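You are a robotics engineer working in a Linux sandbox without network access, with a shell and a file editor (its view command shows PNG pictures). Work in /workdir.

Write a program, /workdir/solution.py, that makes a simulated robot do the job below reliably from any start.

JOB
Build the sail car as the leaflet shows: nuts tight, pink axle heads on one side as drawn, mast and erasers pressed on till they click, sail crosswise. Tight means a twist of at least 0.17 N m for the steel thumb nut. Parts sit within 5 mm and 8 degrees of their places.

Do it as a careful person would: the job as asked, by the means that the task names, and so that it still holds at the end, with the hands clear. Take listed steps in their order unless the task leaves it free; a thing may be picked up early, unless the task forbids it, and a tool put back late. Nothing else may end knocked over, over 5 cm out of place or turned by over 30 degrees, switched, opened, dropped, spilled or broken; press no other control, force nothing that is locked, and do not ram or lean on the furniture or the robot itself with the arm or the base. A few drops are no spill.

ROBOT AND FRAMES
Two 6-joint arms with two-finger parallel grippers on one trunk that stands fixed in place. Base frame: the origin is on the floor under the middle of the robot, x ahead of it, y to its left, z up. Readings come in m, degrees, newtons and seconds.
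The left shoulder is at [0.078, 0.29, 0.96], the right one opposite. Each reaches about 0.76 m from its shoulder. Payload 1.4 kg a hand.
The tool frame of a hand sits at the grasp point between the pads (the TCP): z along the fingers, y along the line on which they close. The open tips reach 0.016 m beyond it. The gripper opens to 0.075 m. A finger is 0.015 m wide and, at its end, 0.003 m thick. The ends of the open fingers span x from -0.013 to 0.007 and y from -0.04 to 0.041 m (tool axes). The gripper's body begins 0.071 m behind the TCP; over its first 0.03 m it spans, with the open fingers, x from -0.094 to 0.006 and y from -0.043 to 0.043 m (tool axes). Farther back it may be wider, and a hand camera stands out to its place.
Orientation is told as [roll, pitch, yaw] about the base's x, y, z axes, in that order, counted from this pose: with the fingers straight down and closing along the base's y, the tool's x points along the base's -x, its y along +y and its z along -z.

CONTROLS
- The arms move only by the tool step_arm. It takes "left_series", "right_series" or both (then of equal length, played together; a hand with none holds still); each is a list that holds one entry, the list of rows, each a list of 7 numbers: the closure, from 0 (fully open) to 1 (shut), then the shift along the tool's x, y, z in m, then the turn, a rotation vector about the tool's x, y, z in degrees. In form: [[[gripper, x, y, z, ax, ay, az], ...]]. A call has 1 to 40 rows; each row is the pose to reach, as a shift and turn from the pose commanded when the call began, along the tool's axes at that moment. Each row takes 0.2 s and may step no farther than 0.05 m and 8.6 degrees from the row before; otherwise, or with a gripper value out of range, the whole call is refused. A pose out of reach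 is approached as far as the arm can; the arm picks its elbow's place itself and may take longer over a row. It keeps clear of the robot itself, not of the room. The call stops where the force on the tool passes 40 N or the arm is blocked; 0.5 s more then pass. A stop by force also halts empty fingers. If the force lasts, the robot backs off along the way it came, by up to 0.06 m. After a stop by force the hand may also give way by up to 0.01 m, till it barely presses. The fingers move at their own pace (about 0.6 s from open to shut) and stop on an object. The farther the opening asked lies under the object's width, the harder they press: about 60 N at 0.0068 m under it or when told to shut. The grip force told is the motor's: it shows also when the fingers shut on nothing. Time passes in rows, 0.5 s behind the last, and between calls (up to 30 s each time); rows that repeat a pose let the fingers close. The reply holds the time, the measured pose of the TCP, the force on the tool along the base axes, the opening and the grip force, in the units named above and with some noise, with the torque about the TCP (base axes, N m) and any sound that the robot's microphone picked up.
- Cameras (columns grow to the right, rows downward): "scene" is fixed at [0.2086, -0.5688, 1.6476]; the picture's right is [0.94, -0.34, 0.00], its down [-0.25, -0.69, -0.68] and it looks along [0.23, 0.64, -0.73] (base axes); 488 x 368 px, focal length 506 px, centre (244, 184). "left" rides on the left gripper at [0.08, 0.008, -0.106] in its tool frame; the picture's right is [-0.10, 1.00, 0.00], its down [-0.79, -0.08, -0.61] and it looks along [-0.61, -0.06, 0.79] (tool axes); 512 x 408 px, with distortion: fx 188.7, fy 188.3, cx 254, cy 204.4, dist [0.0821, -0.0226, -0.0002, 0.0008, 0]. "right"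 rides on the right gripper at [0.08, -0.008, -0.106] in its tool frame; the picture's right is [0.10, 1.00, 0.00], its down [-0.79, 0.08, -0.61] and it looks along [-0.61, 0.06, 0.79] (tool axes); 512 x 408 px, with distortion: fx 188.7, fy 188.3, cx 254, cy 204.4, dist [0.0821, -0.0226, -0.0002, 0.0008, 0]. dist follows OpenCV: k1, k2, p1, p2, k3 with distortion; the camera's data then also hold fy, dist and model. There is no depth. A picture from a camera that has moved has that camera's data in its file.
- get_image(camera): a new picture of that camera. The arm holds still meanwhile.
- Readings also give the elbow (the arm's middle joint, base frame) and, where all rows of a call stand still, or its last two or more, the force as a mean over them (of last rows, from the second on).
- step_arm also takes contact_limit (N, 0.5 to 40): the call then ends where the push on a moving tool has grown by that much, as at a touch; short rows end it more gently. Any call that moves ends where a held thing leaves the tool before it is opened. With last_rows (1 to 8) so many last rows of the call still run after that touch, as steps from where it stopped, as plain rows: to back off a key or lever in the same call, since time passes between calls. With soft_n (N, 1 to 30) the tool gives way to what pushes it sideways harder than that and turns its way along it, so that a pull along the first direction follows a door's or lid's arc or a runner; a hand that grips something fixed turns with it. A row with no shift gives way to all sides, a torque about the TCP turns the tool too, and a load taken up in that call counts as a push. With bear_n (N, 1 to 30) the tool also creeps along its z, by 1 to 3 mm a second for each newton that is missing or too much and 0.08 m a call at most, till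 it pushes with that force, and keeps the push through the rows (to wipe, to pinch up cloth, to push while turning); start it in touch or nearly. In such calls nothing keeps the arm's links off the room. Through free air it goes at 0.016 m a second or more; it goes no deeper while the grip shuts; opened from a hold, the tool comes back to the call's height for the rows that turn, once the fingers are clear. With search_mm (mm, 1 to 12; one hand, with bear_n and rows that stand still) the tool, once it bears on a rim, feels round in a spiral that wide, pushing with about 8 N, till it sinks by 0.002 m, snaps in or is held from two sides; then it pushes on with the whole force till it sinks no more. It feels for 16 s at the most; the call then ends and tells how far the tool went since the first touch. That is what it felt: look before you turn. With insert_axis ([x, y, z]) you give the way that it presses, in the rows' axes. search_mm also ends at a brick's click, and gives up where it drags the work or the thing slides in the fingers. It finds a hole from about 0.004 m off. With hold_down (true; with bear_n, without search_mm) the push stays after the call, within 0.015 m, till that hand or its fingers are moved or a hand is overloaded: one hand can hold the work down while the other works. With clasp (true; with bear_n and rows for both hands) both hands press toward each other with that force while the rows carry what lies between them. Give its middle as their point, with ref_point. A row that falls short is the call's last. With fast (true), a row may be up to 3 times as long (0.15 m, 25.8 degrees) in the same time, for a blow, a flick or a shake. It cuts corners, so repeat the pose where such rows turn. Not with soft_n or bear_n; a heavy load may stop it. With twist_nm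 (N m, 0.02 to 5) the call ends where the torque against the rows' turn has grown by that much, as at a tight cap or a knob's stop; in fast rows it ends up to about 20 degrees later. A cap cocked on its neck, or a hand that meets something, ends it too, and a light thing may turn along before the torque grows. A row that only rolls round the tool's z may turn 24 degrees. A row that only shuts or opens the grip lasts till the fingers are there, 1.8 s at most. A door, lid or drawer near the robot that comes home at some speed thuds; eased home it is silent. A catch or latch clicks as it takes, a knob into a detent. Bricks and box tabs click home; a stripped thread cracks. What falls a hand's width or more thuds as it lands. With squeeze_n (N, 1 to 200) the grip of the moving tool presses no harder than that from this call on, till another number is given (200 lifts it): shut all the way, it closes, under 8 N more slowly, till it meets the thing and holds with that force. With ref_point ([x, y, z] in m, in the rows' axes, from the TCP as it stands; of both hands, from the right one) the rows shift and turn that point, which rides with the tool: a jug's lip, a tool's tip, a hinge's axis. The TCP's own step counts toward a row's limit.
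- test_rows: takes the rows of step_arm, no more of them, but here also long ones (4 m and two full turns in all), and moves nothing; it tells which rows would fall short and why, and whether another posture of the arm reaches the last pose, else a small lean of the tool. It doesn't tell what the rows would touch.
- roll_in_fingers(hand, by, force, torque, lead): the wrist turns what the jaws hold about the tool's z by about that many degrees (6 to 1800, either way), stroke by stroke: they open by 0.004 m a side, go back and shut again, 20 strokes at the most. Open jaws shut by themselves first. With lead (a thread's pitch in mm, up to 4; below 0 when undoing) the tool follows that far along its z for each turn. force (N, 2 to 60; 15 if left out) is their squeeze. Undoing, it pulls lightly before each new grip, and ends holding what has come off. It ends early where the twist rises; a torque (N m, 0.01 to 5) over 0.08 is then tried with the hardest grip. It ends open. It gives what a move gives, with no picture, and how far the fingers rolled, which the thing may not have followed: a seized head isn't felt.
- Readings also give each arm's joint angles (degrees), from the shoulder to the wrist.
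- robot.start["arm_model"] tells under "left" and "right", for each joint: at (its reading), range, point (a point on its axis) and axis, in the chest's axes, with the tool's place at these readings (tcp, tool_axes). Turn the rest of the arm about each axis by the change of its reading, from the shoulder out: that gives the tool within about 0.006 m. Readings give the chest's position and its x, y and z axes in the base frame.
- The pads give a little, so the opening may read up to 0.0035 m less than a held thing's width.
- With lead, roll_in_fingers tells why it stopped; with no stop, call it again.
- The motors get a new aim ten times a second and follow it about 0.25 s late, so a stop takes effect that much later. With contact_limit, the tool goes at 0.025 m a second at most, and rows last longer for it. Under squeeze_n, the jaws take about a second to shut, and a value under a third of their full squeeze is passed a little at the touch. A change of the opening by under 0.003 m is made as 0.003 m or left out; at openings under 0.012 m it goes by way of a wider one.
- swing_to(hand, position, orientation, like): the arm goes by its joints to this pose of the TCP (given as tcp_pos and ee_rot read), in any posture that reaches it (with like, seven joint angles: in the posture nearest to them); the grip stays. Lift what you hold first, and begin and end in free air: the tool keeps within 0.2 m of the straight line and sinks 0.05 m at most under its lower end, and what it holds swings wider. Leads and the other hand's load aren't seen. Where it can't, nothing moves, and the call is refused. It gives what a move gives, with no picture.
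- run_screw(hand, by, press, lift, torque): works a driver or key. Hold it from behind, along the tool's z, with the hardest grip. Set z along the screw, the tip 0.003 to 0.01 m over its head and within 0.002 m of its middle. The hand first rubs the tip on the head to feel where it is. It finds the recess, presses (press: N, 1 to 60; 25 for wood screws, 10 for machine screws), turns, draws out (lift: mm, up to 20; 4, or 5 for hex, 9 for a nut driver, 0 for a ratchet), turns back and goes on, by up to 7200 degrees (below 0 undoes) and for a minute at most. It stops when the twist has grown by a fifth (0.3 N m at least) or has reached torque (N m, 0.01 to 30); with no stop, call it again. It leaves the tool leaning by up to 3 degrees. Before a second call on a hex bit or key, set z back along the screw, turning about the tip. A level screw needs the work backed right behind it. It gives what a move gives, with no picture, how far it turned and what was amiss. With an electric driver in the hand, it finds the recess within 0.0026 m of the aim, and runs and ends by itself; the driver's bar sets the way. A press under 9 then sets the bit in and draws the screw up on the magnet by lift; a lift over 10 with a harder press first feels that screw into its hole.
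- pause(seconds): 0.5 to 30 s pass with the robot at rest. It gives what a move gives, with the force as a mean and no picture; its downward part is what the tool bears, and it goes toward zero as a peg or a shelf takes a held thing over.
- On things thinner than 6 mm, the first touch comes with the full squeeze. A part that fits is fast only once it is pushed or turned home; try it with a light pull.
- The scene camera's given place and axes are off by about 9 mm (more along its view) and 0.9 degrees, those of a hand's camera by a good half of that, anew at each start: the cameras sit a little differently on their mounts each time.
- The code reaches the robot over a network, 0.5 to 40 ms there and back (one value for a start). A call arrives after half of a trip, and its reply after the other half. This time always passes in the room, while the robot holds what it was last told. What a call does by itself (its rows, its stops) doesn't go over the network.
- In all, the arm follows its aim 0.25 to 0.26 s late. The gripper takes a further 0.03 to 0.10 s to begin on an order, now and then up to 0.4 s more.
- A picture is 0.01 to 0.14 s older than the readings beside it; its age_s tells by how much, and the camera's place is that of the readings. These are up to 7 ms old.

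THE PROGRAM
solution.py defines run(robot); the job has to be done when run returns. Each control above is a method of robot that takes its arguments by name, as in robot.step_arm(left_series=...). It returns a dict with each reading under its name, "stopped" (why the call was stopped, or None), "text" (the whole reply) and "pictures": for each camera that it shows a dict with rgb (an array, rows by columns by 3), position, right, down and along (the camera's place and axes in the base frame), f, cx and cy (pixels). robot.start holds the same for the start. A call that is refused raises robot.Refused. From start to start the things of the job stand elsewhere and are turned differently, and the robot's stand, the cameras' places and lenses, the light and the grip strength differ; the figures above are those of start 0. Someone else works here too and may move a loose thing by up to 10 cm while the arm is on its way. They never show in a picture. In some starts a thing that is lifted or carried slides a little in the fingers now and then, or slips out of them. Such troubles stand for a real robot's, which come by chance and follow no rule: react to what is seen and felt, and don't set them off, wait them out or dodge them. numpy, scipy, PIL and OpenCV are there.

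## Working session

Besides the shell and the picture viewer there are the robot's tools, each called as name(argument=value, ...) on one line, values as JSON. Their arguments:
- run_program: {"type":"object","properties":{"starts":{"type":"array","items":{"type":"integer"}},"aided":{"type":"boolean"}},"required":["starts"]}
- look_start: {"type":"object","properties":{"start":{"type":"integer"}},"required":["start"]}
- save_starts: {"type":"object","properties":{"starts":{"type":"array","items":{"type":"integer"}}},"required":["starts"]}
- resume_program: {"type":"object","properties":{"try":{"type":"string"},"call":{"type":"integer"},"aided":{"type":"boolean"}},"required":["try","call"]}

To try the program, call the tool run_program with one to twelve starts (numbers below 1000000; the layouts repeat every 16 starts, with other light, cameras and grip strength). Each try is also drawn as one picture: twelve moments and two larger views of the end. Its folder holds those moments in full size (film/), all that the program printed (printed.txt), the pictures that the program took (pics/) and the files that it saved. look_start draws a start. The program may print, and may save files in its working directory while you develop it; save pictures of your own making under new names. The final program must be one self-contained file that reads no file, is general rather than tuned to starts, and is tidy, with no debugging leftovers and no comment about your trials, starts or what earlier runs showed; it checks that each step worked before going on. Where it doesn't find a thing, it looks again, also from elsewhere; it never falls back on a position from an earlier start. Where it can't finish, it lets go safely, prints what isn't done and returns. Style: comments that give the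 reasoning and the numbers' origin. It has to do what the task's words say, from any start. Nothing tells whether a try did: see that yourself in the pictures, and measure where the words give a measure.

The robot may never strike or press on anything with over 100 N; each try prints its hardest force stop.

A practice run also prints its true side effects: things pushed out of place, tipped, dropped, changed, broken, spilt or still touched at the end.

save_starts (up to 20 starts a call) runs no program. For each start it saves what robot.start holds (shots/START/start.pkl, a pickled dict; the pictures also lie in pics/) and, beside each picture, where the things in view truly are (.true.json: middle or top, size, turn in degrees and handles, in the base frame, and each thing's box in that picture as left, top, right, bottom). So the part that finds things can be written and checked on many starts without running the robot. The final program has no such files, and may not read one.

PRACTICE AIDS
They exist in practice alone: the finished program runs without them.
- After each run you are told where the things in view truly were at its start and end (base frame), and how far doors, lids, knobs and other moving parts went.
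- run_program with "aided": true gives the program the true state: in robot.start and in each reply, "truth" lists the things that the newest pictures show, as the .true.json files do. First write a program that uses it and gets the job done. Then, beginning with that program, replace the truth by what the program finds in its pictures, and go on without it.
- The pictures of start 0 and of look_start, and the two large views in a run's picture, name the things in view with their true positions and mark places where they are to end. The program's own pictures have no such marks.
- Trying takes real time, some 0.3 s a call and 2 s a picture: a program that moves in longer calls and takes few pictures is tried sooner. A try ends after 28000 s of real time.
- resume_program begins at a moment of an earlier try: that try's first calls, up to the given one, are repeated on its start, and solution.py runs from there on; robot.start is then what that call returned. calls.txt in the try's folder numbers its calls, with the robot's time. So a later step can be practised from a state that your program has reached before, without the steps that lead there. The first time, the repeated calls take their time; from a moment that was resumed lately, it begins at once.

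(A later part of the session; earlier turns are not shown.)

```bash
cd /workdir && sed -n 1,300p src/i_build.py
```

```text
# ---------------------------------------------------------------------------------------------
# Putting parts together.
# ---------------------------------------------------------------------------------------------

def hinged(thing, point, shift, tilt):
    """The covariance of a thing that may be shifted a little and tilted about a point."""
    lever = np.eye(6)
    lever[:3, 3:] = np.radians(np.cross(np.eye(3), thing.centre - point)).T
    return lever @ spread(shift, shift, shift, tilt, tilt, tilt) @ lever.T


def sits(part, place):
    """Whether the part is well within the job's 5 mm and 8 degrees of its place."""
    place = part.nearest(place)
    return bool(np.linalg.norm(apply(place, part.middle) - part.centre) < 3.5 and angle(place[:3, 2], part.axis) < 6)


LEAN = 10.0     # degrees
# How far off a part may be that has been put in its place, and an axle in its groove.
PLACED, GROOVED = spread(1.3, 1.3, 1.3, 1.8, 1.8, 1.8), spread(0.4, 2.5, 0.3, 0.2, 1, 0.3)


class Fitting(Handling):

    def short_of(self, arm, place, way):
        return (place[:3, 3] - arm.load.p) @ way

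    def asides(self, arm, way, size):
        """Shifts across the way to try one after the other: none, then to and fro along the pads, then across them."""
        u = unit(np.cross(way, arm.T[:3, 1]))
        return [size * (a * u + b * np.cross(way, u)) for a, b in ((0, 0), (1, 0), (-1, 0), (0, 1), (0, -1), (2, 0), (-2, 0))]

    def enter(self, arm, place, way, rim, lead, tolerance):
        """
        Starts the load into or onto its mate. `rim` mm before its place it could be stopped by the mate's rim;
        its point `lead` comes first. It is tried lightly, and again a little aside, till it passes the rim.
        """
        for attempt, aside in enumerate([0 * Z] + self.asides(arm, way, 1.5 * tolerance)):
            if arm.engaged:
                return
            hover = shifted(place, aside - (rim + 2.5) * way)
            if attempt:
                self.glide(arm, self.tool_for(arm, shifted(hover, -2 * way)), 9, free=False)
                self.check_hold(arm, witness=attempt == 1)
            self.glide(arm, self.tool_for(arm, shifted(hover, -0.5 * way)), 9)
            self.home_in(arm, self.tool_for(arm, hover), apply(arm.hold, lead), tolerance, way, 4)
            self.glide(arm, self.tool_for(arm, shifted(hover, 9 * way)), 5, free=False)
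            arm.engaged = self.short_of(arm, place, way) < rim - 2.5
        if not arm.engaged:
            self.glide(arm, self.tool_for(arm, shifted(place, -(rim + 10) * way)), 9, free=False)
            raise Trouble('the %s does not go in' % arm.load.name)

    def feed(self, arm, place, way, stride, most):
        """
        Slides the load toward its place, and returns the mm left. A stride that is held up bends the soft arm
        aside; so strides are short, and a load that sticks is pushed straight on, with `most` N at the most.
        """
        left, force = self.short_of(arm, place, way), 0
        while left > 1.5 and force <= most:
            before, step = left, min(left + 2.5, 5 if force else stride)
            self.glide(arm, self.tool_for(arm, shifted(place, (step - left) * way)), 8, False, force * way)
            left = self.short_of(arm, place, way)
            force = force + 2 if before - left < step / 3 else max(force - 2 * (before - left > step), 0)
        return left

    def slide_home(self, arm, place, way, rim, stride, most, enough=2.0):
        """Feeds the load; where it catches, it is drawn back, though not off its mate, and tried a little aside."""
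        for attempt, aside in enumerate(self.asides(arm, way, 1.5)):
            left = self.feed(arm, shifted(place, aside), way, stride, most)
            if left < enough:
                return
            self.glide(arm, self.tool_for(arm, shifted(place, -min(left + 6 + 6 * attempt, rim - 4) * way)), 8, free=False)
        raise Trouble('the %s sticks on its way' % arm.load.name)

    def lean(self, pushes):
        """Plays rows of (place, force) for each arm: its load is taken to that place and pushes with that force."""
        series = {}
        for arm, rows in pushes.items():
            postures = [arm.flaws.joints(self.tool_for(arm, place)) for place, _ in rows]
            series[arm] = [q + arm.droop + arm.strain(q, force, arm.hold[:3, 3]) for q, (_, force) in zip(postures, rows)]
        self.send(series)

    def strongest(self, arm, way):
        """
        The hardest push that the robot allows. The soft arm has to be aimed up to 9 mm a newton beyond what it
        presses; but an aim may lie neither 0.2 m from the tool nor within about 35 mm of the other arm.
        """
        other, at = self.other(arm), arm.hold[:3, 3]
        for force in np.arange(min(190 / arm.give(arm.q, way, arm.load.p), 32), 10, -1):
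            arm.show(arm.q + arm.strain(arm.q, force * way, at))
            if clearance(arm.body, other.body, 35) >= 35:
                break
        arm.show()
        return force

    def press(self, arm, place, way, backing=None):
        """
        Presses harder each time, till it clicks. backing: the place of the other hand's load, which pushes back
        2 N harder. A call that ends 0.1 m short of its aim counts as blocked, so each press eases off in its call.
        """
        pushers = {arm: (place, way, 0)}
        if backing is not None:
            pushers[self.other(arm)] = backing, -way, 2
        most = min(self.strongest(each, d) - more for each, (_, d, more) in pushers.items())
        for peak in np.minimum((15, 20, 25, 30), most):
            if arm.load.fast:
                return
            shares = np.r_[np.linspace(0, 1, int(peak / 2.5))[1:], np.ones(5), np.linspace(1, 0.05, int(peak / 2.5))]
            now = {each: shifted(T, -self.short_of(each, T, d) * d) for each, (T, d, _) in pushers.items()}
            self.lean({each: [(now[each], share * (peak + more) * d) for share in shares] for each, (_, d, more) in pushers.items()})

    def hook_in(self, part, seat, rim, foot, peg, way=None):
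        """
        The mast in its hole and a nut on its stud have 0.5 mm of play, less than the arm can aim. But with the
        part leaning, the peg's edge dips into the hole from 3 mm off, and is centred as it is slid against the
        hole's side. Then the part is set upright. foot: its lowest point. peg: 1 if it is the peg, -1 if the hole.
        """
        def at(toward, shift, up, lean):
            T = shifted(part.nearest(seat()) if self.holder(part) else seat(), shift + (rim + up) * Z)
            return turned(T, lean * np.cross(Z, toward), apply(T, foot))

        goals, mates = [], {self.chassis: CRADLED}
        for arm, side in itertools.product(self.arms, (1, -1)):
            toward = side * unit((seat()[:3, 3] - apply(arm.flaws.base, ROOT * [1, arm.side, 1])) * [1, 1, 0])
            goals.append(Stay(arm, part, [at(toward, 0, 8, LEAN), seat()], way))
        plan = self.bring(part, goals, mates)
        arm, toward = plan.arm, unit(plan.places[0][:3, 2] * [1, 1, 0])
        slide = peg * toward
        for attempt, (ahead, across) in enumerate(((0, 0), (0, 0), (2.5, 0), (-2.5, 0), (0, 2), (0, -2))):
            aside = ahead * slide + across * np.cross(Z, toward)
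            start = aside - 3 * slide
            self.glide(arm, self.tool_for(arm, at(toward, start, 5, LEAN)), 9, free=not attempt)
            if attempt:
                self.check_hold(arm, mates, witness=attempt == 1)
            self.home_in(arm, self.tool_for(arm, at(toward, start, 3.5, LEAN)), apply(arm.hold, foot), 0.8, toward, 4)
            rows = [(at(toward, start, up, LEAN), 0 * Z) for up in (2, 0.5)] + [(at(toward, start, 0, LEAN), -2 * Z)] * 2
            rows += [(at(toward, start + far * slide, -1, LEAN), 0.2 * far * slide - 2.5 * Z) for far in (1, 2, 3, 4, 5, 5.5, 5.5)]
            rows += [(at(toward, aside, -2, share * LEAN), share * slide - 3 * Z) for share in (0.8, 0.6, 0.4, 0.2, 0, 0)]
            self.lean({arm: rows})
            # A part that has missed its mate stays too high, or else has slid on beside it.
            short = self.short_of(arm, seat(), -Z)
            arm.engaged = short < rim - 3.5 and np.linalg.norm((part.p - seat()[:3, 3])[:2]) < 5
            if arm.engaged:
                return arm
            self.glide(arm, shifted(arm.T, max(rim + 6 - short, 3) * Z), 9, free=False)
        raise Trouble('the %s does not find its way in' % part.name)

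    def confirm(self, arm, part, place, mates=None, doubt=PLACED):
        """Looks whether a part that has been let go sits in its place."""
        part.T, part.doubt = place, doubt
        seen = self.scan([arm], part, doubt, 9 * doubt, mates)[part]
        part.fitted = part.fast or bool(seen) and sits(part, place)
        if not seen:
            part.lose()
        if not part.fitted:
            raise Trouble('the %s has not stayed in its place' % part.name)


# ---------------------------------------------------------------------------------------------
# Screwing a nut down. The thread rises 1 mm a turn, and the nut has six turns to go.
# ---------------------------------------------------------------------------------------------

NUT_SEAT = DECK_TOP + NUT_HEIGHT / 2        # the height of a seated nut's middle
NUT_OPEN, NUT_LIGHT = 36.0, 21.8            # openings: 6 mm clear on each side, and a squeeze of about 15 N
TIGHT, TIGHT_ENOUGH = 0.33, 0.25            # N m: the 0.17 asked for, with room for the joints' friction
LOOSE = 0.12                                # N m: friction alone shows as less than this


class Screwing(Fitting):

    def around(self, nut, pitch, yaws):
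        """Tool poses with the nut's head in the middle of the pads and the fingertips clear of the deck."""
        R = spin(1, -pitch) @ DOWN
        T = pose(2 * Z - R @ [-1.5, 0, TIP - 7.5], R)
        T[2, 3] += max(0, DECK_TOP + 1.7 - nut.p[2] - apply(T, TIP_CORNERS * [1, 0, 1])[:, 2].min())
        return np.array([pose(nut.p, spin(2, yaw)) @ T for yaw in yaws])

    def best_stroke(self, nut):
        """The arm, the tool's pitch and the yaws (10 degrees apart, clockwise) of the longest easy stroke."""
        strokes, yaws = [], np.arange(720, 0, -10)
        for arm, pitch in itertools.product(self.arms, range(0, 41, 5)):
            cost, q = arm.unease(self.around(nut, pitch, yaws))
            first = 0
            for i in range(1, len(yaws)):
                if cost[i] > 4 or cost[i - 1] > 4 or np.abs(q[i] - q[i - 1]).max() > 16:
                    first = i
                strokes.append((10 * (i - first) - 2 * pitch - 5 * cost[first:i + 1].mean(), arm, pitch, slice(first, i + 1)))
        checked = {}
        for _, arm, pitch, span in sorted(strokes, key=lambda stroke: -stroke[0]):
            if len(yaws[span]) < 6:
                break
            things = self.standing([nut, self.deck]) + self.other(arm).show(PARKED)
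            for yaw, T in zip(yaws[span] % 360, self.around(nut, pitch, yaws[span])):
                if (arm, pitch, yaw) not in checked:
                    arm.show(arm.flaws.joints(T), T, NUT_OPEN)
                    checked[arm, pitch, yaw] = (clearance(arm.fingers, things, 3) >= 3
                                                and clearance([arm.palm] + arm.links, things, 15) >= 15)
                if not checked[arm, pitch, yaw]:
                    break
            else:
                for each in self.arms:
                    each.show()
                return arm, pitch, yaws[span]
        raise NoWay('no hand can turn the nut')

    def sweep(self, arm, opening, poses, **options):
        """Gives the fingers two rows to get to the opening, and swings the tool through the poses."""
        arm.opening = opening
        corners = [arm.aim] + [arm.flaws.joints(T) + arm.droop for T in poses]
        self.send({arm: [arm.aim] * 2 + arm.paced(corners, 45, 22)}, fast=True, **options)

    def twist(self, arm, nut):
        """The clockwise twist on the nut, from how far the joints trail; each is in doubt by its friction."""
        J = jacobian(arm.flaws.bent(arm.q), arm.side, apply(inv(arm.T), nut.p)).T * np.r_[[0.001 * np.degrees(1)] * 3, [1] * 3]
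        lag = arm.aim - arm.droop - arm.q
        lag[5] -= np.clip(lag[5], -FRICTION[5], FRICTION[5])
        doubt = np.radians([0.4, 0.4, 0.4, 0.3, 0.3, 0.1]) * STIFFNESS
        loads = spread(2, 2, 4, 0.1, 0.1, 1)        # what forces and torques the pads can pass on
        return -(loads @ J.T @ np.linalg.solve(J @ loads @ J.T + spread(*doubt), np.radians(lag) * STIFFNESS))[5]

    def tighten(self, arm, nut, pitch, yaw):
        """
        Turns on in small steps with the hardest grip, and returns the greatest twist. The pads slip on the steel
        till they bear on its corners, which are 30 degrees apart.
        """
        poses, step = self.around(nut, pitch, yaw - np.arange(0, 46, 2.5)), 0
        self.sweep(arm, NUT_OPEN, poses[:1])
        self.home_in(arm, poses[0], apply(inv(poses[0]), nut.p), 0.8, tries=4)
        self.grip(arm, 0, 200)
        lead, most = arm.aim - arm.flaws.joints(poses[0]), 0
        while step < (len(poses) - 2 if most > LOOSE else 6) and most < TIGHT:
            step += 2 if most < 0.2 else 1
            T = poses[step]
            try:
                self.send({arm: [arm.flaws.joints(T) + lead]})
            except Slip:
                break
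            if abs(apply(inv(arm.T), nut.p)[0] - apply(inv(T), nut.p)[0]) > 3 or arm.gap < 21:
                break       # the pads are rolling off
            most = max(most, self.twist(arm, nut))
        self.relax(arm)
        self.grip(arm, NUT_OPEN)
        return most

    def run_down(self, arm, nut, pitch, yaws):
        """
        Turns the nut with a light grip, four turns at the most, and tells whether it should be seated by now.
        The picture tells its height to half a turn. Too many turns do no harm: the grip just slips.
        """
        left, stroke = 360 * (nut.p[2] - NUT_SEAT + 1), yaws[0] - yaws[-1]
        for _ in range(int(np.ceil(np.clip(left, 250, 1300) / stroke))):
            self.sweep(arm, NUT_OPEN, self.around(nut, pitch, self.way_back(arm, nut, pitch, yaws, 0)), squeeze_n=200.0)
            try:
                self.sweep(arm, NUT_LIGHT, self.around(nut, pitch, yaws))
            except Slip:
                return True
            nut.T = pose(nut.p - Z * np.clip(stroke / 360, 0, nut.p[2] - NUT_SEAT))
        self.grip(arm, NUT_OPEN)
        return left < 1500

    def screw_down(self, nut):
        arm, pitch, yaws = self.best_stroke(nut)
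        middle, twists = len(yaws) // 2 - 2, []
        self.park(self.other(arm))
        arm.opening, start = NUT_OPEN, self.around(nut, pitch, yaws[:1])[0]
        self.travel(arm, backed_off(start, 25))
        for _ in range(10):
            if not self.look([arm], {nut: spread(0.4, 0.4, 1.5, 0.5, 0.5, 0.5)})[nut]:
                nut.lose()
                raise Trouble('the nut is not on its stud')
            nut.T = pose(nut.p)
            if (not twists or twists[-1] < LOOSE) and not self.run_down(arm, nut, pitch, yaws):
                continue
            self.sweep(arm, NUT_OPEN, self.around(nut, pitch, self.way_back(arm, nut, pitch, yaws, middle)))
            twists.append(self.tighten(arm, nut, pitch, yaws[middle]))
            if twists[-1] > TIGHT or sum(twist > TIGHT_ENOUGH for twist in twists) > 1:
                break
        else:
            raise Trouble('the nut does not come tight')
        self.glide(arm, backed_off(arm.T, 35), 12)
        self.confirm(arm, nut, self.chassis.T @ pose((np.sign(nut.p[0]) * STUD_X, 0, NUT_SEAT)))
        nut.fast = True

    def way_back(self, arm, nut, pitch, yaws, to):
        """The stroke's yaws from the hand's present one to number `to`."""
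        now = np.argmin([np.linalg.norm(turn_of(T @ inv(arm.T))) for T in self.around(nut, pitch, yaws)])
        return yaws[np.linspace(now, to, abs(to - now) + 1).round().astype(int)]


# ---------------------------------------------------------------------------------------------
# The leaflet's steps. The chassis (step 1) lies in its cradle.
# ---------------------------------------------------------------------------------------------

AXLE_HEIGHT = 26.2                                  # an axle lies in its groove, 11 mm high, under the deck
HEAD_END = 35 + 2 * HUB_HALF + HEAD_LENGTH          # chassis, left wheel and the axle's head lie against each other
SOCKET = 27.0                                       # so deep a pencil's point goes into an eraser
MAST_FOOT = 17.0
FIRM = 35.0                                         # N; the pads hold about as much lengthwise as they squeeze
```

```bash
cd /workdir && sed -n 300,570p src/i_build.py
```

```text
FIRM = 35.0                                         # N; the pads hold about as much lengthwise as they squeeze
GOES = 6


class Building(Screwing):
    room_made = False

    def on_car(self, p, axis=Z):
        return self.chassis.T @ along(np.array(p, float), axis)

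    def on_mast(self, height, yaw=0):
        """A pose on the mast, turned so far from the car's own heading."""
        return pose(self.mast.at(height), turn(swing(Z, self.mast.axis)) @ self.chassis.T[:3, :3] @ spin(2, yaw))

    def room_for(self, arm, T):
        """The room that an arm will take up with its tool in this pose."""
        things = [copy.copy(thing) for thing in arm.show(arm.flaws.joints(T), T) if thing is not arm.load]
        arm.show()
        return things

    def regrip(self, part, place, way, arms, reserved=()):
        """Takes a part where it sits on its mate, so as to move it to `place`. Returns the arm."""
        plan = self.match(None, [Stay(arm, part, [part.T, part.nearest(place)], way, 0, reserved) for arm in arms])
        if not plan:
            raise NoWay('no hand can take the %s where it sits' % part.name)
        self.take(plan)
        plan.arm.engaged = True
        return plan.arm

    def begun(self, part, place, way, rim):
        """Whether an earlier go has left the part on its mate, past the rim."""
        if self.holder(part):
            return False
        self.seek(part)
        rest = place[:3, 3] - part.p
        return np.linalg.norm(np.cross(rest, way)) < 6 and rest @ way < rim - 2.5 and angle(part.axis, part.nearest(place)[:3, 2]) < 20

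    def approach(self, part, seat, way, rim, lead, mates, pressed=False, arms=None, reserved=()):
        """Brings the part `lead` mm before the rim of its seat(). Returns the arm, and the seat as the part is held."""
        arms = arms or self.arms
        if self.begun(part, seat(), way, rim):
            arm = self.regrip(part, seat(), way if pressed else None, arms, reserved)
        else:
            route = [shifted(seat(), -(rim + lead) * way), seat()]
            arm = self.bring(part, [Stay(arm, part, route, way if pressed else None, 0, reserved) for arm in arms], mates).arm
        return arm, part.nearest(seat())

    def snap(self, arm, place, way, backing=None):
        """Slides an eraser onto its pencil and presses it home; with the pencil in it, it can be gripped harder."""
        self.enter(arm, place, way, SOCKET, 0 * Z, 1.2)
        self.slide_home(arm, place, way, SOCKET, 8, 2, 8)
        self.grip(arm, 0, FIRM)
        self.press(arm, place, way, backing)

    def fit_deck(self):
        seat, rim = partial(self.on_car, (0, 0, DECK_TOP - 4)), STUD_TOP - CHASSIS_TOP
        arm, place = self.approach(self.deck, seat, -Z, rim, 6, {self.chassis: CRADLED})
        self.enter(arm, place, -Z, rim, 0 * Z, 0.8)
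        self.slide_home(arm, place, -Z, rim, 16, 2)
        self.let_go(arm)
        self.confirm(arm, self.deck, place)

    def fit_nut(self, number):
        seat = partial(self.on_car, ((-STUD_X, STUD_X)[number], 0, NUT_SEAT + 6))
        if not any(nut.fast or self.holder(nut) for nut in self.nuts):
            self.nuts.sort(key=lambda nut: np.linalg.norm(nut.p - seat()[:3, 3]))
        nut = self.nuts[number]
        if not self.begun(nut, seat(), -Z, 6):
            arm = self.hook_in(nut, seat, 6, -NUT_HEIGHT / 2 * Z, -1)
            self.let_go(arm)
            self.confirm(arm, nut, nut.nearest(seat()))
        self.screw_down(nut)

    def make_room(self):
        """The mast's eraser is laid elsewhere if it lies where the car grows, or where that will keep the hands from it."""
        cap, later = self.cap, [copy.copy(part) for part in (*self.wheels, self.mast, self.sail)]
        places = [along((x, y, WHEEL_RADIUS), Y) for x in (-AXLE_X, AXLE_X) for y in (-WHEEL_Y, WHEEL_Y)]
        for part, T in zip(later, places + [pose((MAST_X, 0, MAST_FOOT + z)) for z in (0, COLLAR_TOP)]):
            part.T = T
        top = self.on_car((MAST_X, 0, MAST_FOOT + MAST_LENGTH - SOCKET))
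        goals = self.stays(cap, [shifted(top, (SOCKET + 10) * Z), top], -Z)
        if self.holder(cap):
            return self.put_down(self.holder(cap))
        if in_lanes(apply(cap.T, cap.wire)).any() or not self.match(self.lying(cap, cap.T, later), self.lying(cap, cap.T)):
            plan = self.detour(cap, goals, later=later)
            if plan:
                self.go_round(plan)
        self.room_made = True

    def fit_wheel(self, wheel, x, side):
        """
        The hub passes the chassis by 1.7 mm and the tyre its frame by 2.4 mm. So the wheel comes down farther out
        till the hub is beside the chassis, 8.5 mm over its place, and goes inward there, just above the frame.
        """
        def at(out, up):
            place = along((x, side * (WHEEL_Y + out), WHEEL_RADIUS + up), Y)
            return wheel.nearest(place) if self.holder(wheel) else place

        wheel.fitted = not self.holder(wheel) and sits(wheel, at(0, 0))
        if wheel.fitted:
            return
        arm = self.bring(wheel, self.stays(wheel, [at(4, 22), at(0, 0)]), {}).arm
        self.glide(arm, self.tool_for(arm, at(4, 9)), 7, free=False)
        for out in (-0.3, 1.5, -2, 3, -4):
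            self.glide(arm, self.tool_for(arm, at(out, 9)), 5, free=False)
            self.home_in(arm, self.tool_for(arm, at(out, 9)), arm.hold[:3, 3], 1.2, Z, 2)
            if self.feed(arm, at(out, 0), -Z, 12, 0) < 2.5:
                self.let_go(arm)
                return self.confirm(arm, wheel, wheel.nearest(at(0, 0)))
        self.glide(arm, self.tool_for(arm, at(2, 25)), 9, free=False)
        raise Trouble('the wheel does not go down into its frame')

    def fit_axle(self, axle, x, near, far):
        """
        A wheel that the axle drags along is cocked by its frame and locks on it; so the right hand holds the far
        one. The last 5 mm, for which the fingers need another grasp, are left till the eraser goes on.
        """
        seat, rim = partial(self.on_car, (x, HEAD_END + 5, AXLE_HEIGHT), -Y), AXLE_LENGTH - HEAD_LENGTH - 3.5
        hold = self.match(None, [Stay(self.right, far, [far.T])])
        reserved = self.room_for(self.right, hold.places[0] @ hold.grasp) if hold else []
        arm, place = self.approach(axle, seat, -Y, rim, 12, {self.chassis: CRADLED}, False, [self.left], reserved)
        self.regrip(far, far.T, None, [self.right], self.room_for(arm, self.tool_for(arm, place)))
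        if not arm.engaged:
            self.check_hold(arm, {near: spread(1, 1, 0.3, 1, 1, 1)}, witness=True)
        self.enter(arm, place, place[:3, 2], rim, AXLE_LENGTH * Z, 1.5)
        near.fast = far.fast = True
        self.slide_home(arm, place, place[:3, 2], rim, 15, 4, 3)
        place = shifted(place, -self.short_of(arm, place, -Y) * -Y)
        self.let_go(self.right)
        self.park(self.right)
        self.let_go(arm)
        for wheel in (near, far):
            wheel.T = wheel.nearest(along((x, np.sign(wheel.p[1]) * (WHEEL_Y - 0.5), WHEEL_RADIUS), Y))
        self.confirm(arm, axle, place, doubt=GROOVED)

    def fit_hub(self, hub, axle, x):
        """The left hand holds the axle's head, and first pushes it home, so that the right wheel leaves room."""
        seat = partial(self.on_car, (x, HEAD_END - AXLE_LENGTH + SOCKET, AXLE_HEIGHT), -Y)
        arm, place = self.approach(hub, seat, Y, SOCKET, 14, {}, True, [self.right])
        home = self.on_car((x, HEAD_END, AXLE_HEIGHT), -Y)
        self.regrip(axle, home, -Y, [self.left], self.room_for(arm, self.tool_for(arm, place)))
        self.feed(self.left, axle.nearest(home), -Y, 8, 4)
        self.lean({self.left: [(axle.T, -force * Y) for force in (2, 4, 6, 6, 6, 4, 2)]})
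        self.snap(arm, place, Y, axle.T)
        axle.fast = hub.fast
        self.let_go(arm)
        self.let_go(self.left)
        self.confirm(self.left, axle, axle.nearest(home), doubt=GROOVED)
        self.confirm(arm, hub, place)

    def fit_mast(self):
        seat, rim = partial(self.on_car, (MAST_X, 0, MAST_FOOT)), CHASSIS_TOP - MAST_FOOT
        if self.begun(self.mast, seat(), -Z, rim):
            arm = self.regrip(self.mast, seat(), -Z, self.arms)
        else:
            arm = self.hook_in(self.mast, seat, rim, 0 * Z, 1, -Z)
        place = self.mast.nearest(seat())
        self.feed(arm, place, -Z, 8, 2)
        self.press(arm, place, -Z)
        self.let_go(arm)
        self.confirm(arm, self.mast, place)

    def fit_sail(self):
        """High over the mast the arms reach only straight ahead, so the sail may have to go on askew."""
        sail, rim, goals = self.sail, MAST_LENGTH - COLLAR_TOP, []
        if self.begun(sail, self.on_mast(COLLAR_TOP), -self.mast.axis, rim):
            yaw = offset(self.on_mast(0), sail.T)[5]
            arm, end = self.regrip(sail, self.on_mast(COLLAR_TOP, yaw), None, self.arms), sail.T
            yaw = offset(self.on_mast(0), sail.T)[5]
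        else:
            for yaw in range(-60, 61, 20):
                route = [self.on_mast(MAST_LENGTH + 12, yaw), self.on_mast(COLLAR_TOP, yaw)]
                goals += self.stays(sail, route, extra=6) + self.stays(sail, route + [self.on_mast(COLLAR_TOP)], extra=abs(yaw) / 60)
            plan = self.bring(sail, goals, {self.mast: hinged(self.mast, self.mast.p, 0.3, 0.5)})
            arm, yaw, end = plan.arm, offset(self.on_mast(0), plan.places[0])[5], plan.places[-1]
        self.enter(arm, self.on_mast(COLLAR_TOP, yaw), -self.mast.axis, rim, 0 * Z, 1.2)
        self.slide_home(arm, self.on_mast(COLLAR_TOP, yaw), -self.mast.axis, rim, 16, 2)
        self.swivel(arm, end)

    def swivel(self, arm, T):
        """Turns the sail on the mast till it stands as in pose T, and lets it go."""
        place = self.on_mast(COLLAR_TOP, offset(self.on_mast(0), T)[5])
        self.glide(arm, self.tool_for(arm, place), free=False)
        self.let_go(arm)
        self.confirm(arm, self.sail, place)

    def sail_askew(self):
        return (offset(self.on_mast(0), self.sail.T)[5] + 90) % 180 - 90

    def square_sail(self):
        yaw = self.sail_askew()
        goals = [goal for end in (0, 180 * np.sign(yaw)) for goal in self.stays(
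            self.sail, [self.on_mast(COLLAR_TOP, each) for each in np.linspace(yaw, end, 4)])]
        plan = self.match(self.stays(self.sail, [self.sail.T]), goals)
        if not plan:
            raise NoWay('no hand can turn the sail')
        self.take(plan)
        plan.arm.engaged = True
        self.swivel(plan.arm, plan.places[-1])

    def fit_cap(self):
        seat = partial(self.on_mast, MAST_LENGTH - SOCKET)
        arm, place = self.approach(self.cap, seat, -Z, SOCKET, 12, {self.mast: hinged(self.mast, self.mast.p, 0.3, 0.5)}, True)
        self.snap(arm, place, -self.mast.axis)
        self.let_go(arm)
        self.confirm(arm, self.cap, place, {self.sail: spread(0.5, 0.5, 0.5, 0.5, 0.5, 5)})

    def steps(self):
        """Each step's name, whether it is done, and how to do it."""
        ends = list(enumerate(((-AXLE_X, 'rear'), (AXLE_X, 'front'))))
        yield 'finding the kit', all(arm.flaws.fixes for arm in self.arms), self.survey
        yield 'the deck', self.deck.fitted, self.fit_deck
        for i, (_, end) in ends:
            yield 'the %s nut' % end, self.nuts[i].fast, partial(self.fit_nut, i)
        yield 'making room', self.room_made, self.make_room
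        for wheel, ((side, name), (_, (x, end))) in zip(self.wheels, itertools.product(((1, 'left'), (-1, 'right')), ends[::-1])):
            yield 'the %s %s wheel' % (name, end), wheel.fitted, partial(self.fit_wheel, wheel, x, side)
        for i, (x, end) in ends:
            yield 'the %s axle' % end, self.axles[i].fitted, partial(self.fit_axle, self.axles[i], x, *self.wheels[1 - i::2])
        for i, (x, end) in ends:
            yield 'the %s hub eraser' % end, self.hubs[1 - i].fast, partial(self.fit_hub, self.hubs[1 - i], self.axles[i], x)
        yield 'the mast', self.mast.fast, self.fit_mast
        yield 'the sail', self.sail.fitted, self.fit_sail
        yield 'the sail crosswise', self.sail.fitted and abs(self.sail_askew()) < 3.5, self.square_sail
        yield 'the mast eraser', self.cap.fast, self.fit_cap

    def undone(self):
        return [(name, step) for name, done, step in self.steps() if not done]

    def attempt(self, name, step, troubled, go):
        """One go at a step; after a step with trouble the hands are first got clear. Returns the name if there is new trouble."""
        try:
            if troubled:
                self.recover(go % 3 == 2 or troubled != name)
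            # A part whose place isn't known may be in the way.
            for part in self.parts:
                if step != self.survey and not any(arm.load for arm in self.arms):
                    self.seek(part)
            step()
        except Trouble as trouble:
            print('At %s: %s.' % (name, trouble))
            for arm in self.arms:
                arm.shunned += [arm.q] * bool(np.abs(arm.q - PARKED).max() > 5)
            return name
        for arm in self.arms:
            arm.shunned = []
        return None

    def build(self):
        """Always does the first step that isn't done, so a part that has come out of its place is put back."""
        goes, troubled = collections.Counter(), None
        while self.undone():
            name, step = self.undone()[0]
            goes[name] += 1
            if goes[name] > GOES:
                break
            troubled = self.attempt(name, step, troubled, goes[name] - 1)
        for _ in range(3):
            try:
                self.recover(True)
                break
            except Trouble as trouble:
                print('While clearing away: %s.' % trouble)
        print('Not done: %s.' % ', '.join(name for name, _ in self.undone()) if self.undone() else 'The sail car is built.')


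def run(robot):
    Building(robot).build()
```

```bash
cd /workdir && sed -n 253,311p src/g_see.py && sed -n 1,90p src/h_handle.py
```

```text
            if len(points) and near.sum(1).max() > 8:
                group = near[near.sum(1).argmax()].copy()
                found += sorted(self.lies(part, rest, points[group].mean(0)), key=lambda way: -way[0])[:3]
                near[:, group] = False
        found = sorted(found, key=lambda way: -way[0])[:7] + [(1, part.store, True)] * (part.store is not None)
        for score, T, level in found + [(1, last, False)]:
            part.T, things = T, self.everything() + [part]
            if T is last or score > 0.2 and clearance([part], self.standing(), 1) > -5:
                doubt = LEVEL + spread(1, 1, 0, 0, 0, 6) if level else TILTED
                fit = Fit([view], things, [part], {part: (pose(part.centre), doubt)}, {})
                edges = edges_of(rest, things, [part])
                fresh = edges.agreement(view.project(edges.points)[None], 1.2)[0] if len(edges) else 0
                share, far_off = fit.share([part]), (np.abs(part.centre[:2]) > (200, 390)).any()
                merit = 0.7 * share + 0.5 * min(fresh, share + 0.1) + min(self.tint([view], things, part) - 0.5, 0.1)
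                merit -= 0.03 * (not level) + 0.1 * far_off
                self.note2(part, score, level, share, merit, fresh)
                if merit > best[0]:
                    best = merit, part.T, 2 * fit.doubt(part) + 0.1 * doubt
        part.T, part.known = best[1], best[2] is not None
        if part.known:
            part.doubt, part.sure = best[2], best[0] > 0.8 and np.linalg.norm(part.centre - eye) < 230
        return part.known

    def hunt_all(self, view):
        """Steel goes last: its edges may have any colour, so another part could pass for it."""
        missed = set()
        for part in sorted(self.parts, key=lambda part: part.name == 'nut'):
            if not part.known and part.name not in missed and not self.hunt(view, part):
                missed.add(part.name)

    def peer(self, point, distance):
        """Looks at a point with the nearer free hand, and for all parts that are missing."""
        for arm in sorted(self.arms, key=lambda arm: np.linalg.norm(apply(arm.flaws.base, ROOT * [1, arm.side, 1]) - point)):
            if not arm.load:
                try:
                    self.park(self.other(arm))
                    self.watch(arm, [point], distance)
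                except NoWay:
                    continue
                if self.look([arm])[arm]:
                    return self.hunt_all(self.views[arm])

    def seek(self, part):
        """Looks from one place after the other, beginning near the part's last one, and then from close by."""
        spots = [np.array([x, y, 0.0]) for x in (-140, 0, 130) for y in (-270, -90, 90, 270)]
        for spot in [None] + 2 * sorted(spots, key=lambda spot: np.linalg.norm(spot - part.centre)):
            if spot is not None:
                self.peer(spot, 250 + self.random.uniform(-40, 40))
            if part.known and not part.sure:
                part.lose()
                self.peer(part.centre, 160)
                part.sure = part.known and np.linalg.norm(part.centre - min(
                    (view.T[:3, 3] for view in self.views.values()), key=lambda eye: np.linalg.norm(eye - part.centre))) < 230
            if part.known and part.sure:
                return
        raise Trouble('the %s is nowhere to be seen' % part.name)

    def note2(self, *arguments):
        pass


# ---------------------------------------------------------------------------------------------
# Choosing grasps, picking parts up, and bringing them to their places.
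# ---------------------------------------------------------------------------------------------

PLAY = 4.0          # the least gap between an opened finger and the part, in mm
# The corners of the fingertips; then those of the fingers' heels, the body, the motor and the camera.
TIP_CORNERS = np.array([(x, y, TIP) for x in (7.2, -5.2) for y in (-1, 1)])
BULK = np.array([(x, y, -64) for x in (-96, 7) for y in (-47, 47)] + [(-55, 0, -44), (-80, 0, -150), (-44, 36, -150),
                (-44, -36, -150), (-80, 0, -240), (-5, 0, -240), (66, 25, -95), (66, -25, -95), (95, 25, -115),
                (95, -25, -115), (112, 0, -142)])


def backed_off(T, length):
    """Tool poses drawn back from a grasp: halfway between upward and back along the fingers, between the pads."""
    up = unit(Z - T[..., :3, 1] * T[..., 2:3, 1])
    T = T.copy()
    T[..., :3, 3] += length * unit(up - T[..., :3, 2])
    return T


def crowding(fingers, bulk):
    """The cost of these gaps: the fingertips are placed to about 1 mm, the rest of the hand to about 5."""
    cost = (np.maximum(3.5 - fingers, 0) / 1.5) ** 2 + (np.maximum(20 - bulk, 0) / 7) ** 2
    return np.where((fingers > 0.8) & (bulk > 7), cost, np.inf)


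class Stay:
    """
    All the ways for an arm to hold a part through some poses; at the last it presses along `way` and opens.
    extra: a cost on top. reserved: things that stand for the room that the other arm is going to need.
    skew: the pads close so many degrees askew, from farther out, and turn the part square to them.
    """

    def __init__(self, arm, part, poses, way=None, extra=0.0, reserved=(), skew=0):
        self.arm, self.part, self.task, self.skew = arm, part, (poses, way, extra, reserved), skew
        self.places = np.array([turned(T, skew * Z, apply(T, part.middle)) for T in poses])[:, None] @ part.likes
        self.openings = part.widths + 2 * PLAY + abs(skew) / 3
        tools = self.places[:, :, None] @ part.grasps
        self.tools = np.concatenate([tools, backed_off(tools[-1:], 35)])
        unease, self.q = arm.unease(self.tools)
        tips = np.einsum('...ij,...pj->...pi', tools[-1, ..., :3, :3], TIP_CORNERS * np.c_[
            np.ones(len(part.widths)), self.openings / 2 + 2.4, np.ones(len(part.widths))][:, None])
        tips, bulk = tips + tools[-1, ..., None, :3, 3], BULK @ tools[-1, ..., :3, :3].swapaxes(-1, -2) + tools[-1, ..., None, :3, 3]
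        self.ease = unease.max(0) + extra
        if way is not None:
            # The wrist is the softest: the part is best pressed along a line that passes near it. A click takes
            # about 18 N, which an arm that gives more than 8 mm a newton can hardly bring up.
            wrists = tools[-1, ..., :3, :] @ [-ASIDE, 0, -HAND, 1]
            self.ease += (np.linalg.norm(np.cross(wrists - poses[-1][:3, 3], way), axis=-1) / 60) ** 2
            self.ease += (2 * np.maximum(arm.give(self.q[-2], way, poses[-1][:3, 3]) - 8, 0)) ** 2
        self.cost = self.ease + crowding(*[(p[..., 2] - ground(p)).min(-1) for p in (tips, bulk)])
        self.checked = np.zeros(self.cost.shape, bool)

    def check(self, like, g, things):
        """Replaces the cost of one way, which so far knows of the ground alone, by its true one."""
        if not self.checked[like, g]:
            arm, things, bulk = self.arm, [*things, *self.task[3]], 20
            # The fingers must also have room to close: a holder's rim or the part's neighbour may lie between them.
            arm.show(self.q[-2, like, g], self.tools[-2, like, g], self.part.widths[g])
            fingers = clearance(arm.fingers, things, 3.5)
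            for T, q in list(zip(self.tools[:, like, g], self.q[:, like, g]))[::-1]:
                if crowding(fingers, bulk) < np.inf:
                    arm.show(q, T, self.openings[g])
                    fingers = clearance(arm.fingers, things, fingers)
                    bulk = clearance([arm.palm] + arm.links, things, bulk)
            cost = max(self.cost[like, g], self.ease[like, g] + crowding(fingers, bulk))
            # Poses close to a crowded one are likely to be crowded too, and are put back in the queue.
            close = np.abs(self.tools[-1, ..., :3, :] - self.tools[-1, like, g, :3]) @ [1, 1, 1, 0.02]
            self.cost[(close.sum(-1) < 1.0) & ~self.checked] += 0.25 * min(cost - self.cost[like, g], 2)
            self.cost[like, g], self.checked[like, g] = cost, True


def outlook(stays):
    """The least that each grasp can cost the left and the right arm in any of the stays; half its own cost included."""
    never = [np.full(len(stays[0].part.costs), np.inf)]
    return np.array([np.min(never + [stay.cost.min(0) + stay.part.costs / 2 for stay in stays if stay.arm.side == side], 0)
                     for side in (1, -1)])


def in_lanes(points):
    """Whether points lie where the fingers work on the wheels, the axles and the hub erasers."""
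    x, y = np.abs(points[..., 0]), points[..., 1]
    return (np.abs(x - AXLE_X) < 32) & (y > -150) & (y < 250)


class Plan:
    """An arm, a grasp, and the part's poses (of those that look the same) where it is taken and put."""
```

```bash
cd /workdir && cat src/d_kit.py
```

```text
# ---------------------------------------------------------------------------------------------
# The kit. Its sizes were measured in close-up pictures. The board's frame has its origin in the
# middle of the board's top, x toward the car's nose, y to the car's left and z up.
# ---------------------------------------------------------------------------------------------

# Colours as they look on a face that points up and on one that points sideways.
SLATE, TABLE = ((85, 115, 135), (70, 60, 45)), ((175, 175, 135), (105, 105, 80))
PLY, GROOVE = ((190, 190, 155), (65, 60, 40)), ((120, 120, 100), (70, 65, 45))
WOOD, CORK = ((140, 115, 80), (65, 50, 30)), ((130, 115, 80), (85, 75, 50))
TYRE, BLUE = ((170, 185, 165), (105, 120, 105)), ((30, 60, 140), (20, 40, 95))
GREEN, YELLOW = ((55, 160, 95), (25, 90, 45)), ((185, 175, 55), (130, 120, 30))
PINK, CEDAR = ((185, 130, 185), (130, 85, 130)), ((185, 175, 130), (140, 125, 90))
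PURPLE, WHITE = ((100, 60, 160), (65, 35, 110)), ((195, 210, 215), (125, 135, 135))
RED, ORANGE = ((160, 50, 50), (115, 35, 35)), ((205, 125, 45), (140, 80, 25))
GREY, HOLE = ((55, 62, 66), (35, 40, 40)), ((35, 35, 30), (30, 30, 25))

TABLE_TOP = -11.0           # the board is 11 mm thick
BOARD_HEIGHT = 751.0        # of its top, over the floor
CHASSIS_TOP, DECK_TOP, STUD_TOP = 32.0, 40.0, 52.0
STUD_X, AXLE_X, MAST_X = 28.0, 58.0, 102.5
WHEEL_Y, WHEEL_RADIUS, HUB_HALF = 47.5, 25.5, 11.1
AXLE_LENGTH, HEAD_LENGTH, MAST_LENGTH, COLLAR_TOP = 159.5, 14.0, 162.0, 60.0
NUT_HEIGHT, ERASER_LENGTH, SAIL_HEIGHT = 14.0, 37.0, 75.0
WHEEL_STORES = ((0, 190), (0, 270), (-25, -190), (-25, -270))
HUB_STORES = ((50, -190), (50, -270))
AXLE_STORES = (-120, 120)

# How far off a thing may be, in mm and degrees: lying level or tilted, between the pads, in the cradle, or nudged.
LEVEL, TILTED = spread(1.5, 1.5, 0.3, 0.5, 0.5, 3), spread(2, 2, 0.7, 6, 6, 6)
SNUG, SLIPPED = spread(1, 0.4, 1, 0.6, 2, 0.6), spread(5, 0.5, 5, 1.5, 12, 1.5)
CRADLED, ASTRAY = spread(0.4, 0.4, 0.05, 0.05, 0.05, 0.3), spread(5, 5, 2, 3, 3, 8)


def fence(x, y, half_x, half_y, bar, height):
    """Four low bars round a part's place."""
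    x0, x1, y0, y1, z = x - half_x, x + half_x, y - half_y, y + half_y, (0, height)
    return [box((x0, x0 + bar), (y0, y1), z, WOOD), box((x1 - bar, x1), (y0, y1), z, WOOD),
            box((x0 + bar, x1 - bar), (y0, y0 + bar), z, WOOD), box((x0 + bar, x1 - bar), (y1 - bar, y1), z, WOOD)]


def make_board():
    """The board with its label, the chassis' cradle, and the holders of the other parts."""
    solids = [box((-150, 150), (-350, 350), (TABLE_TOP, 0), SLATE), box((-145, -131), (-60, 60), (0, 0.2), WHITE),
              box((-97.6, -85.7), (-24, 24), (0, 22), WOOD), box((121, 132.6), (-24, 24), (0, 22), WOOD),
              box((-85.7, 121), (-24, 24), (0, 14), WOOD), box((107.3, 132.7), (-182.7, -157.3), (0, 22), WOOD),
              rod(0, 7.4, 4.7, 4.7, WOOD, (125, 105))]
    for s in (-1, 1):
        solids.append(box((-25.8, 25.8), (s * 35.8, s * 45.4), (0, 26), WOOD))
        solids.append(box((-145, -85), (-255 + s * 46, -255 + s * 53.7), (0, 8), WOOD))
        for x in (-AXLE_X, AXLE_X):
            solids += fence(x, s * WHEEL_Y, 22, 11.7, 3.3, 5.8)
    for x, y in WHEEL_STORES:
        solids += fence(x, y, 22, 12, 3.1, 5.8)
    for x, y in HUB_STORES:
        solids += fence(x, y, 12, 23.1, 3.2, 3.2)
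    for x, y in itertools.product(AXLE_STORES, (205, 285)):
        for x0, x1, top in ((-14, -5.6, 16.7), (-5.6, 5.6, 12), (5.6, 14, 16.7)):
            solids.append(box((x + x0, x + x1), (y - 3.8, y + 3.8), (0, top), WOOD))
    return Thing('board', solids)


def make_table():
    """The table round the board, and the room taken by the leaning leaflet and by the tub behind the board."""
    leaflet = [(x + 0.75 * (z - TABLE_TOP), y, z) for x in (180, 230) for y in (-400, 400) for z in (TABLE_TOP, 260)]
    return Thing('table', [box((-197, 400), (-520, 480), (TABLE_TOP - 25, TABLE_TOP), TABLE, False),
                           Hull(leaflet, (BEYOND, BEYOND), False),
                           box((142, 400), (-650, -372), (TABLE_TOP, 100), (BEYOND, BEYOND), False)])


def make_shelf():
    """The plate that carries the arms, in the chest's frame, with the margin that test_rows shows the robot to keep."""
    return Thing('shelf', [box((-90, 166), (-440, 440), (-172, -100), GREY, False)])


def ground(points):
    """The height of the board or the table under the points."""
    return np.where((np.abs(points[..., :2]) <= (150, 350)).all(-1), 0, TABLE_TOP)


def make_chassis():
    width, height, a, b = (-35, 35), (14.5, CHASSIS_TOP), AXLE_X - 5.8, AXLE_X + 5.8
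    solids = [box(x, width, height, PLY) for x in ((-85, -b), (-a, a), (b, 85))]
    solids += [box((85, 120), (-20, 20), height, PLY), rod(31, CHASSIS_TOP + 0.05, 5.75, 5.75, HOLE, (MAST_X, 0))]
    for s in (-1, 1):
        solids += [box((s * a, s * b), width, (14.5, 21), GROOVE), rod(CHASSIS_TOP, STUD_TOP, 3, 3, STEEL, (s * STUD_X, 0))]
    return Thing('chassis', solids)


def spins(step, flips=False):
    """Turns about a part's own z, so many degrees apart; with `flips` also with that axis reversed."""
    turns = [pose(R=spin(2, a)) for a in np.arange(0, 360, step)]
    return np.array(turns + [pose(R=spin(0, 180)) @ T for T in turns if flips])


def grasp(point, pitch, depth, frame=np.eye(3)):
    """
    A tool pose in a part's frame. The fingers close along the frame's y and come down its z, pitched about
    y. The part's `point` lies between the pads, `depth` from their tips and in the middle of their width.
    """
    R = frame @ spin(1, -pitch) @ DOWN
    return pose(point - R @ [1 - 0.3 * max(depth - 6, 0), 0, TIP - depth], R)


def bite(height, pitch, depth):
    """A grasp across a rod along z. The pads reach `depth` past its axis, and cover it evenly round that height."""
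    R = spin(1, -pitch) @ DOWN
    corners = np.array([(7.2, 0, 0), (7.2, 0, TIP), (-5.2, 0, TIP), (-18.5, 0, 0)]) @ R.T
    past = corners[:, 0] * np.sign(R[0, 2])
    past += depth - past.max()
    ends = [a + (b - a) * u / (u - v) for a, b, u, v in zip(corners, np.roll(corners, 1, 0), past, np.roll(past, 1))
            if (u > 0) != (v > 0)]
    return pose(height * Z - np.mean(ends, 0), R)


class Part(Thing):
    """
    A loose part. likes: the poses in which it looks the same. grasps: rows of (tool pose, width between the
    pads, cost). squeeze: in N. rests: how it can lie on a flat top. way_out: the lift that frees it.
    excess: pads that stay so much farther apart than its width hold something else.
    It is known once it has been seen, and sure once from close by. It is fitted when it has been seen in its
    place on the car, and fast when it can't come off: screwed tight, clicked home or on its axle.
    """

    def __init__(self, name, solids, T, likes, grasps, squeeze, rests, way_out=20.0):
        super().__init__(name, solids, T)
        self.likes, self.squeeze, self.rests, self.way_out = likes, squeeze, rests, way_out
        self.grasps, self.widths, self.costs = (np.array(column) for column in zip(*grasps))
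        self.round = len(likes) > 4
        self.store, self.known = T, T is not None
        self.sure = self.stored = self.known
        self.doubt, self.roomy, self.leans, self.excess = LEVEL, {}, [], 2.5
        self.fast = False

    def nearest(self, place):
        """Of the poses that look like `place`, the one nearest to the part's own."""
        like = max(place @ self.likes, key=lambda T: (T[:3, :3] * self.T[:3, :3]).sum())
        return pose(like[:3, 3], turn(swing(self.axis, like[:3, 2])) @ self.T[:3, :3]) if self.round else like

    def lose(self):
        self.known = self.sure = self.fitted = self.fast
        self.stored = False

    def squash(self, share):
        """Shows the part as it looks when the pads, which close along its y, leave it this share of its width."""


class Eraser(Part):

    def squash(self, share):
        self._edges = None
        for solid in self.solids:
            solid.scale = np.array([1, min(share, 1), 1])


def make_deck():
    solids = [box((-80, 80), (-28, 28), (-4, 4), GREEN)]
    solids += [rod(-4.05, 4.05, 4.3, 4.3, HOLE, (x, 0)) for x in (-STUD_X, STUD_X)]
    grasps = [(grasp(0 * Z, pitch, depth), 56, abs(depth - 3) / 2)
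              for pitch in range(-45, 46, 5) for depth in (0, 1, 2, 3)]
    return Part('deck', solids, pose((-115, -255, 12), spin(2, 90)), spins(180, True), grasps, 25, [pose(4 * Z)])


def make_nut():
    """A twelve-sided head, 10 mm high, on a boss. The origin lies halfway up the whole."""
    half = NUT_HEIGHT / 2
    solids = [rod(-3, half, 11.85, 11.85, STEEL), rod(-half, -3, 7, 7, STEEL), rod(-half - 0.05, half + 0.05, 3.5, 3.5, HOLE)]
    grasps = [(grasp(2 * Z, pitch, depth), 23.5, (6 - depth) / 2) for pitch in range(-180, 180, 5) for depth in (2, 4, 6)]
    # One that lies on its head is turned over in two goes, by way of its side. For that the hand has to lean far
    # over, and so to take it high up. Let go 12 degrees short of its side, it falls onto it.
    grasps += [(grasp(-1 * Z, s * pitch, 2), 23.5, 3) for pitch in range(125, 160, 5) for s in (-1, 1)]
    nut = Part('nut', solids, None, spins(10), grasps, 20, [pose(half * Z), along(half * Z, -Z), along(11.7 * Z, X)])
    nut.leans = [pose(13 * Z, spin(1, 102))]
    return nut


def make_wheel(x, y):
    solids = [rod(-5.9, 5.9, WHEEL_RADIUS, WHEEL_RADIUS, TYRE), rod(-6, 6, 25, 25, BLUE),
              rod(-HUB_HALF, HUB_HALF, 9.2, 9.2, CORK), rod(-HUB_HALF - 0.05, HUB_HALF + 0.05, 6.3, 6.3, HOLE)]
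    # By the faces, between the rim and the hub; a wheel that has fallen over only by the tyre.
    grasps = [(grasp(19 * Y, pitch, 5, spin(0, -90)), 13, (pitch / 30) ** 2) for pitch in range(-40, 41, 10)]
    grasps += [(grasp(0 * Z, pitch, 4), 51, 6) for pitch in range(-60, 61, 10)]
    rests = [along(WHEEL_RADIUS * Z, X), pose(12.8 * Z, spin(1, 16))]
    return Part('wheel', solids, along((x, y, WHEEL_RADIUS), Y), spins(10, True), grasps, 20, rests)


def pencil(start, length, radius, paint):
    """A pencil's shaft from `start` on, its sharpened cone and its lead."""
    return [rod(start, length - 15, radius, radius, paint), rod(length - 15, length - 4.4, radius, 2.3, CEDAR),
            rod(length - 4.4, length, 2.3, 0.8, HOLE if paint is YELLOW else paint)]


def make_axle(x):
    solids = [rod(0, HEAD_LENGTH, 8.5, 8.5, PINK), rod(-1.3, 0, 7, 7, PINK)] + pencil(HEAD_LENGTH, AXLE_LENGTH, 5.1, YELLOW)
    # By the head's outer end, so that the pads stay clear of the wheel's hub when it is all the way in.
    grasps = [(bite(height, pitch, depth), 15.7, (5 - height) / 3 + (8 - depth) / 4)
              for pitch in range(-140, 141, 10) if abs(pitch) > 30 for height in (-2.5, 0, 2.5, 5) for depth in (5, 8)]
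    axle = Part('axle', solids, along((x, 318.7, 17.1), -Y), spins(10), grasps, 40, [along(8.6 * Z, (1, 0, -0.025))])
    axle.excess = 1.0       # the wheel's hub beside the soft head reads only 1.6 mm wider
    return axle


def make_eraser(name, paint, T):
    """A cap eraser: its opening lies at the origin, and z runs to its closed end."""
    solids = [rod(0, 28.5, 8.3, 8.3, paint), rod(28.5, ERASER_LENGTH, 8.3, 3.8, paint),
              rod(-0.05, 1, 6.6, 6.6, 0.55 * np.array(paint))]
    # At the far edge a hand has to lean by 45 degrees: less is out of reach, and more puts its camera on the board.
    grasps = [(bite(height, s * pitch, depth), 16.5, abs(height - 19) / 4 + (5.5 - depth) ** 2 / 4) for s in (-1, 1)
              for pitch in (*range(40, 141, 10), 45, 135) for height in (15, 19) for depth in (2.8, 5.5)]
    # Where no hand gets across it, it is taken by its ends and laid down otherwise.
    grasps += [(grasp(ERASER_LENGTH / 2 * Z, pitch, 4, spin(0, -90)), ERASER_LENGTH, 8) for pitch in range(-45, 46, 5)]
    return Eraser(name, solids, T, spins(10), grasps, 12, [along(8.3 * Z, X)])


def make_mast():
    solids = pencil(0, MAST_LENGTH, 5.35, PURPLE) + [rod(COLLAR_TOP - 5, COLLAR_TOP, 7.6, 7.6, TYRE)]
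    # The lower the grasp, the less a slant in the fingers moves the foot.
    grasps = [(grasp(height * Z, pitch, 12), 10, height / 30)
              for pitch in range(-130, 131, 10) for height in range(40, 131, 10) if abs(height - COLLAR_TOP) > 15]
    return Part('mast', solids, pose((120, -170, 0)), spins(10), grasps, 60, [along(5.3 * Z, (1, 0, 0.04))], 35)


def make_sail():
    height = (0, SAIL_HEIGHT)
    solids = [box((-0.9, 0.9), (-45.6, 45.6), height, WHITE), rod(*height, 7.2, 7.2, WHITE),
              rod(-0.05, SAIL_HEIGHT + 0.05, 5.6, 5.6, HOLE)]
    solids += [box((-1, 1), (s * 18.8, s * 34.3), height, RED) for s in (-1, 1)]
    # By the tube, a finger on either side of the card, which lets them close up to 30 degrees askew.
    grasps = [(grasp(level * Z, pitch, 7, spin(2, 90 + skew)), 14.5, (skew / 20) ** 2)
              for pitch in range(-100, 101, 5) for skew in range(-30, 31, 10) for level in (62, 69)]
    return Part('sail', solids, pose((120, -275, 0)), spins(180), grasps, 10, [np.eye(4)], 40)


# ---------------------------------------------------------------------------------------------
# A hand's shape, in the tool frame of the left one; the right one is its mirror image in y.
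# ---------------------------------------------------------------------------------------------

TIP = 15.5          # the fingertips reach this far beyond the TCP
FULL_GAP = 75.0

# The fingers' outline as the hand's camera sees it: the finger's side (0: the rail), and the corners.
OUTLINE = ((-1, ((7.25, -1.66, 11.77), (7.43, -6.22, -14.96), (7.77, -23.03, -56.2), (6.3, -24.52, -63.27), (-40, -24.09, -63.42))),
           (-1, ((-53.45, -1.75, -41.74), (-18.3, 0, -0.18), (-5.13, 0, 14.53), (6.95, 0, 13.65))),
           (1, ((-41.98, 25.21, -69.89), (3.92, 24.64, -70.3), (7.11, 22.29, -51.8), (7.73, 6.48, -15.38), (6.21, 2.38, 13.69))),
           (1, ((3.01, 0, 14.53), (-5.62, 0, 14.79), (-18.73, 0, 0.04), (-49.49, 1.84, -36.65))),
           (1, ((7.16, -12.2, -65.35), (6.92, -31.99, -65.25))),
           (0, ((-0.68, -1.3, -71.55), (-0.47, -19.4, -71.66))))


def make_finger(outward):
    """A thin wedge at the tip and a thick one behind it; the pad lies in the plane y = 0."""
    waist = [(7.5, 0, -15), (7.5, 6.5, -15), (-31, 0, -15), (-31, 3, -15)]
    tip = [(x, y, TIP) for x in (7.2, -5.2) for y in (0, 2.4)]
    root = [(7.5, 23, -54), (7, 25, -70), (7, 0, -70), (-42, 25, -70), (-78, 0, -70), (-78, 3, -70)]
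    heel = [(x, y, z) for x, z in ((-55, -44), (-55, -70), (-96, -70), (-96, -62)) for y in (0, 8)]
    return Thing('finger', [Hull(np.array(corners) * [1, outward, 1], GREY, False)
                            for corners in (waist + tip, waist + root, heel)])


def make_palm(side):
    """The gripper's body, its motor, and the camera on its stick."""
    camera = list(itertools.product((-18, 18), (-17, 17), (-32, 2))) @ spin(1, 37.5)
    return Thing('palm', [box((-94, 7), (-47, 47), (-101, -65), GREY, False),
                          rod(-150, -101, 36, 36, GREY, (-ASIDE, 0), False),
                          Round((-15, 0, -135), (85, 8 * side, -126), 7, 7, GREY, False),
                          Hull(camera + [80, 8 * side, -106], GREY, False)])


def make_link(length, radius):
    return Thing('link', [rod(-radius, length + radius, radius, radius, (BEYOND, BEYOND), seen=False)])
```

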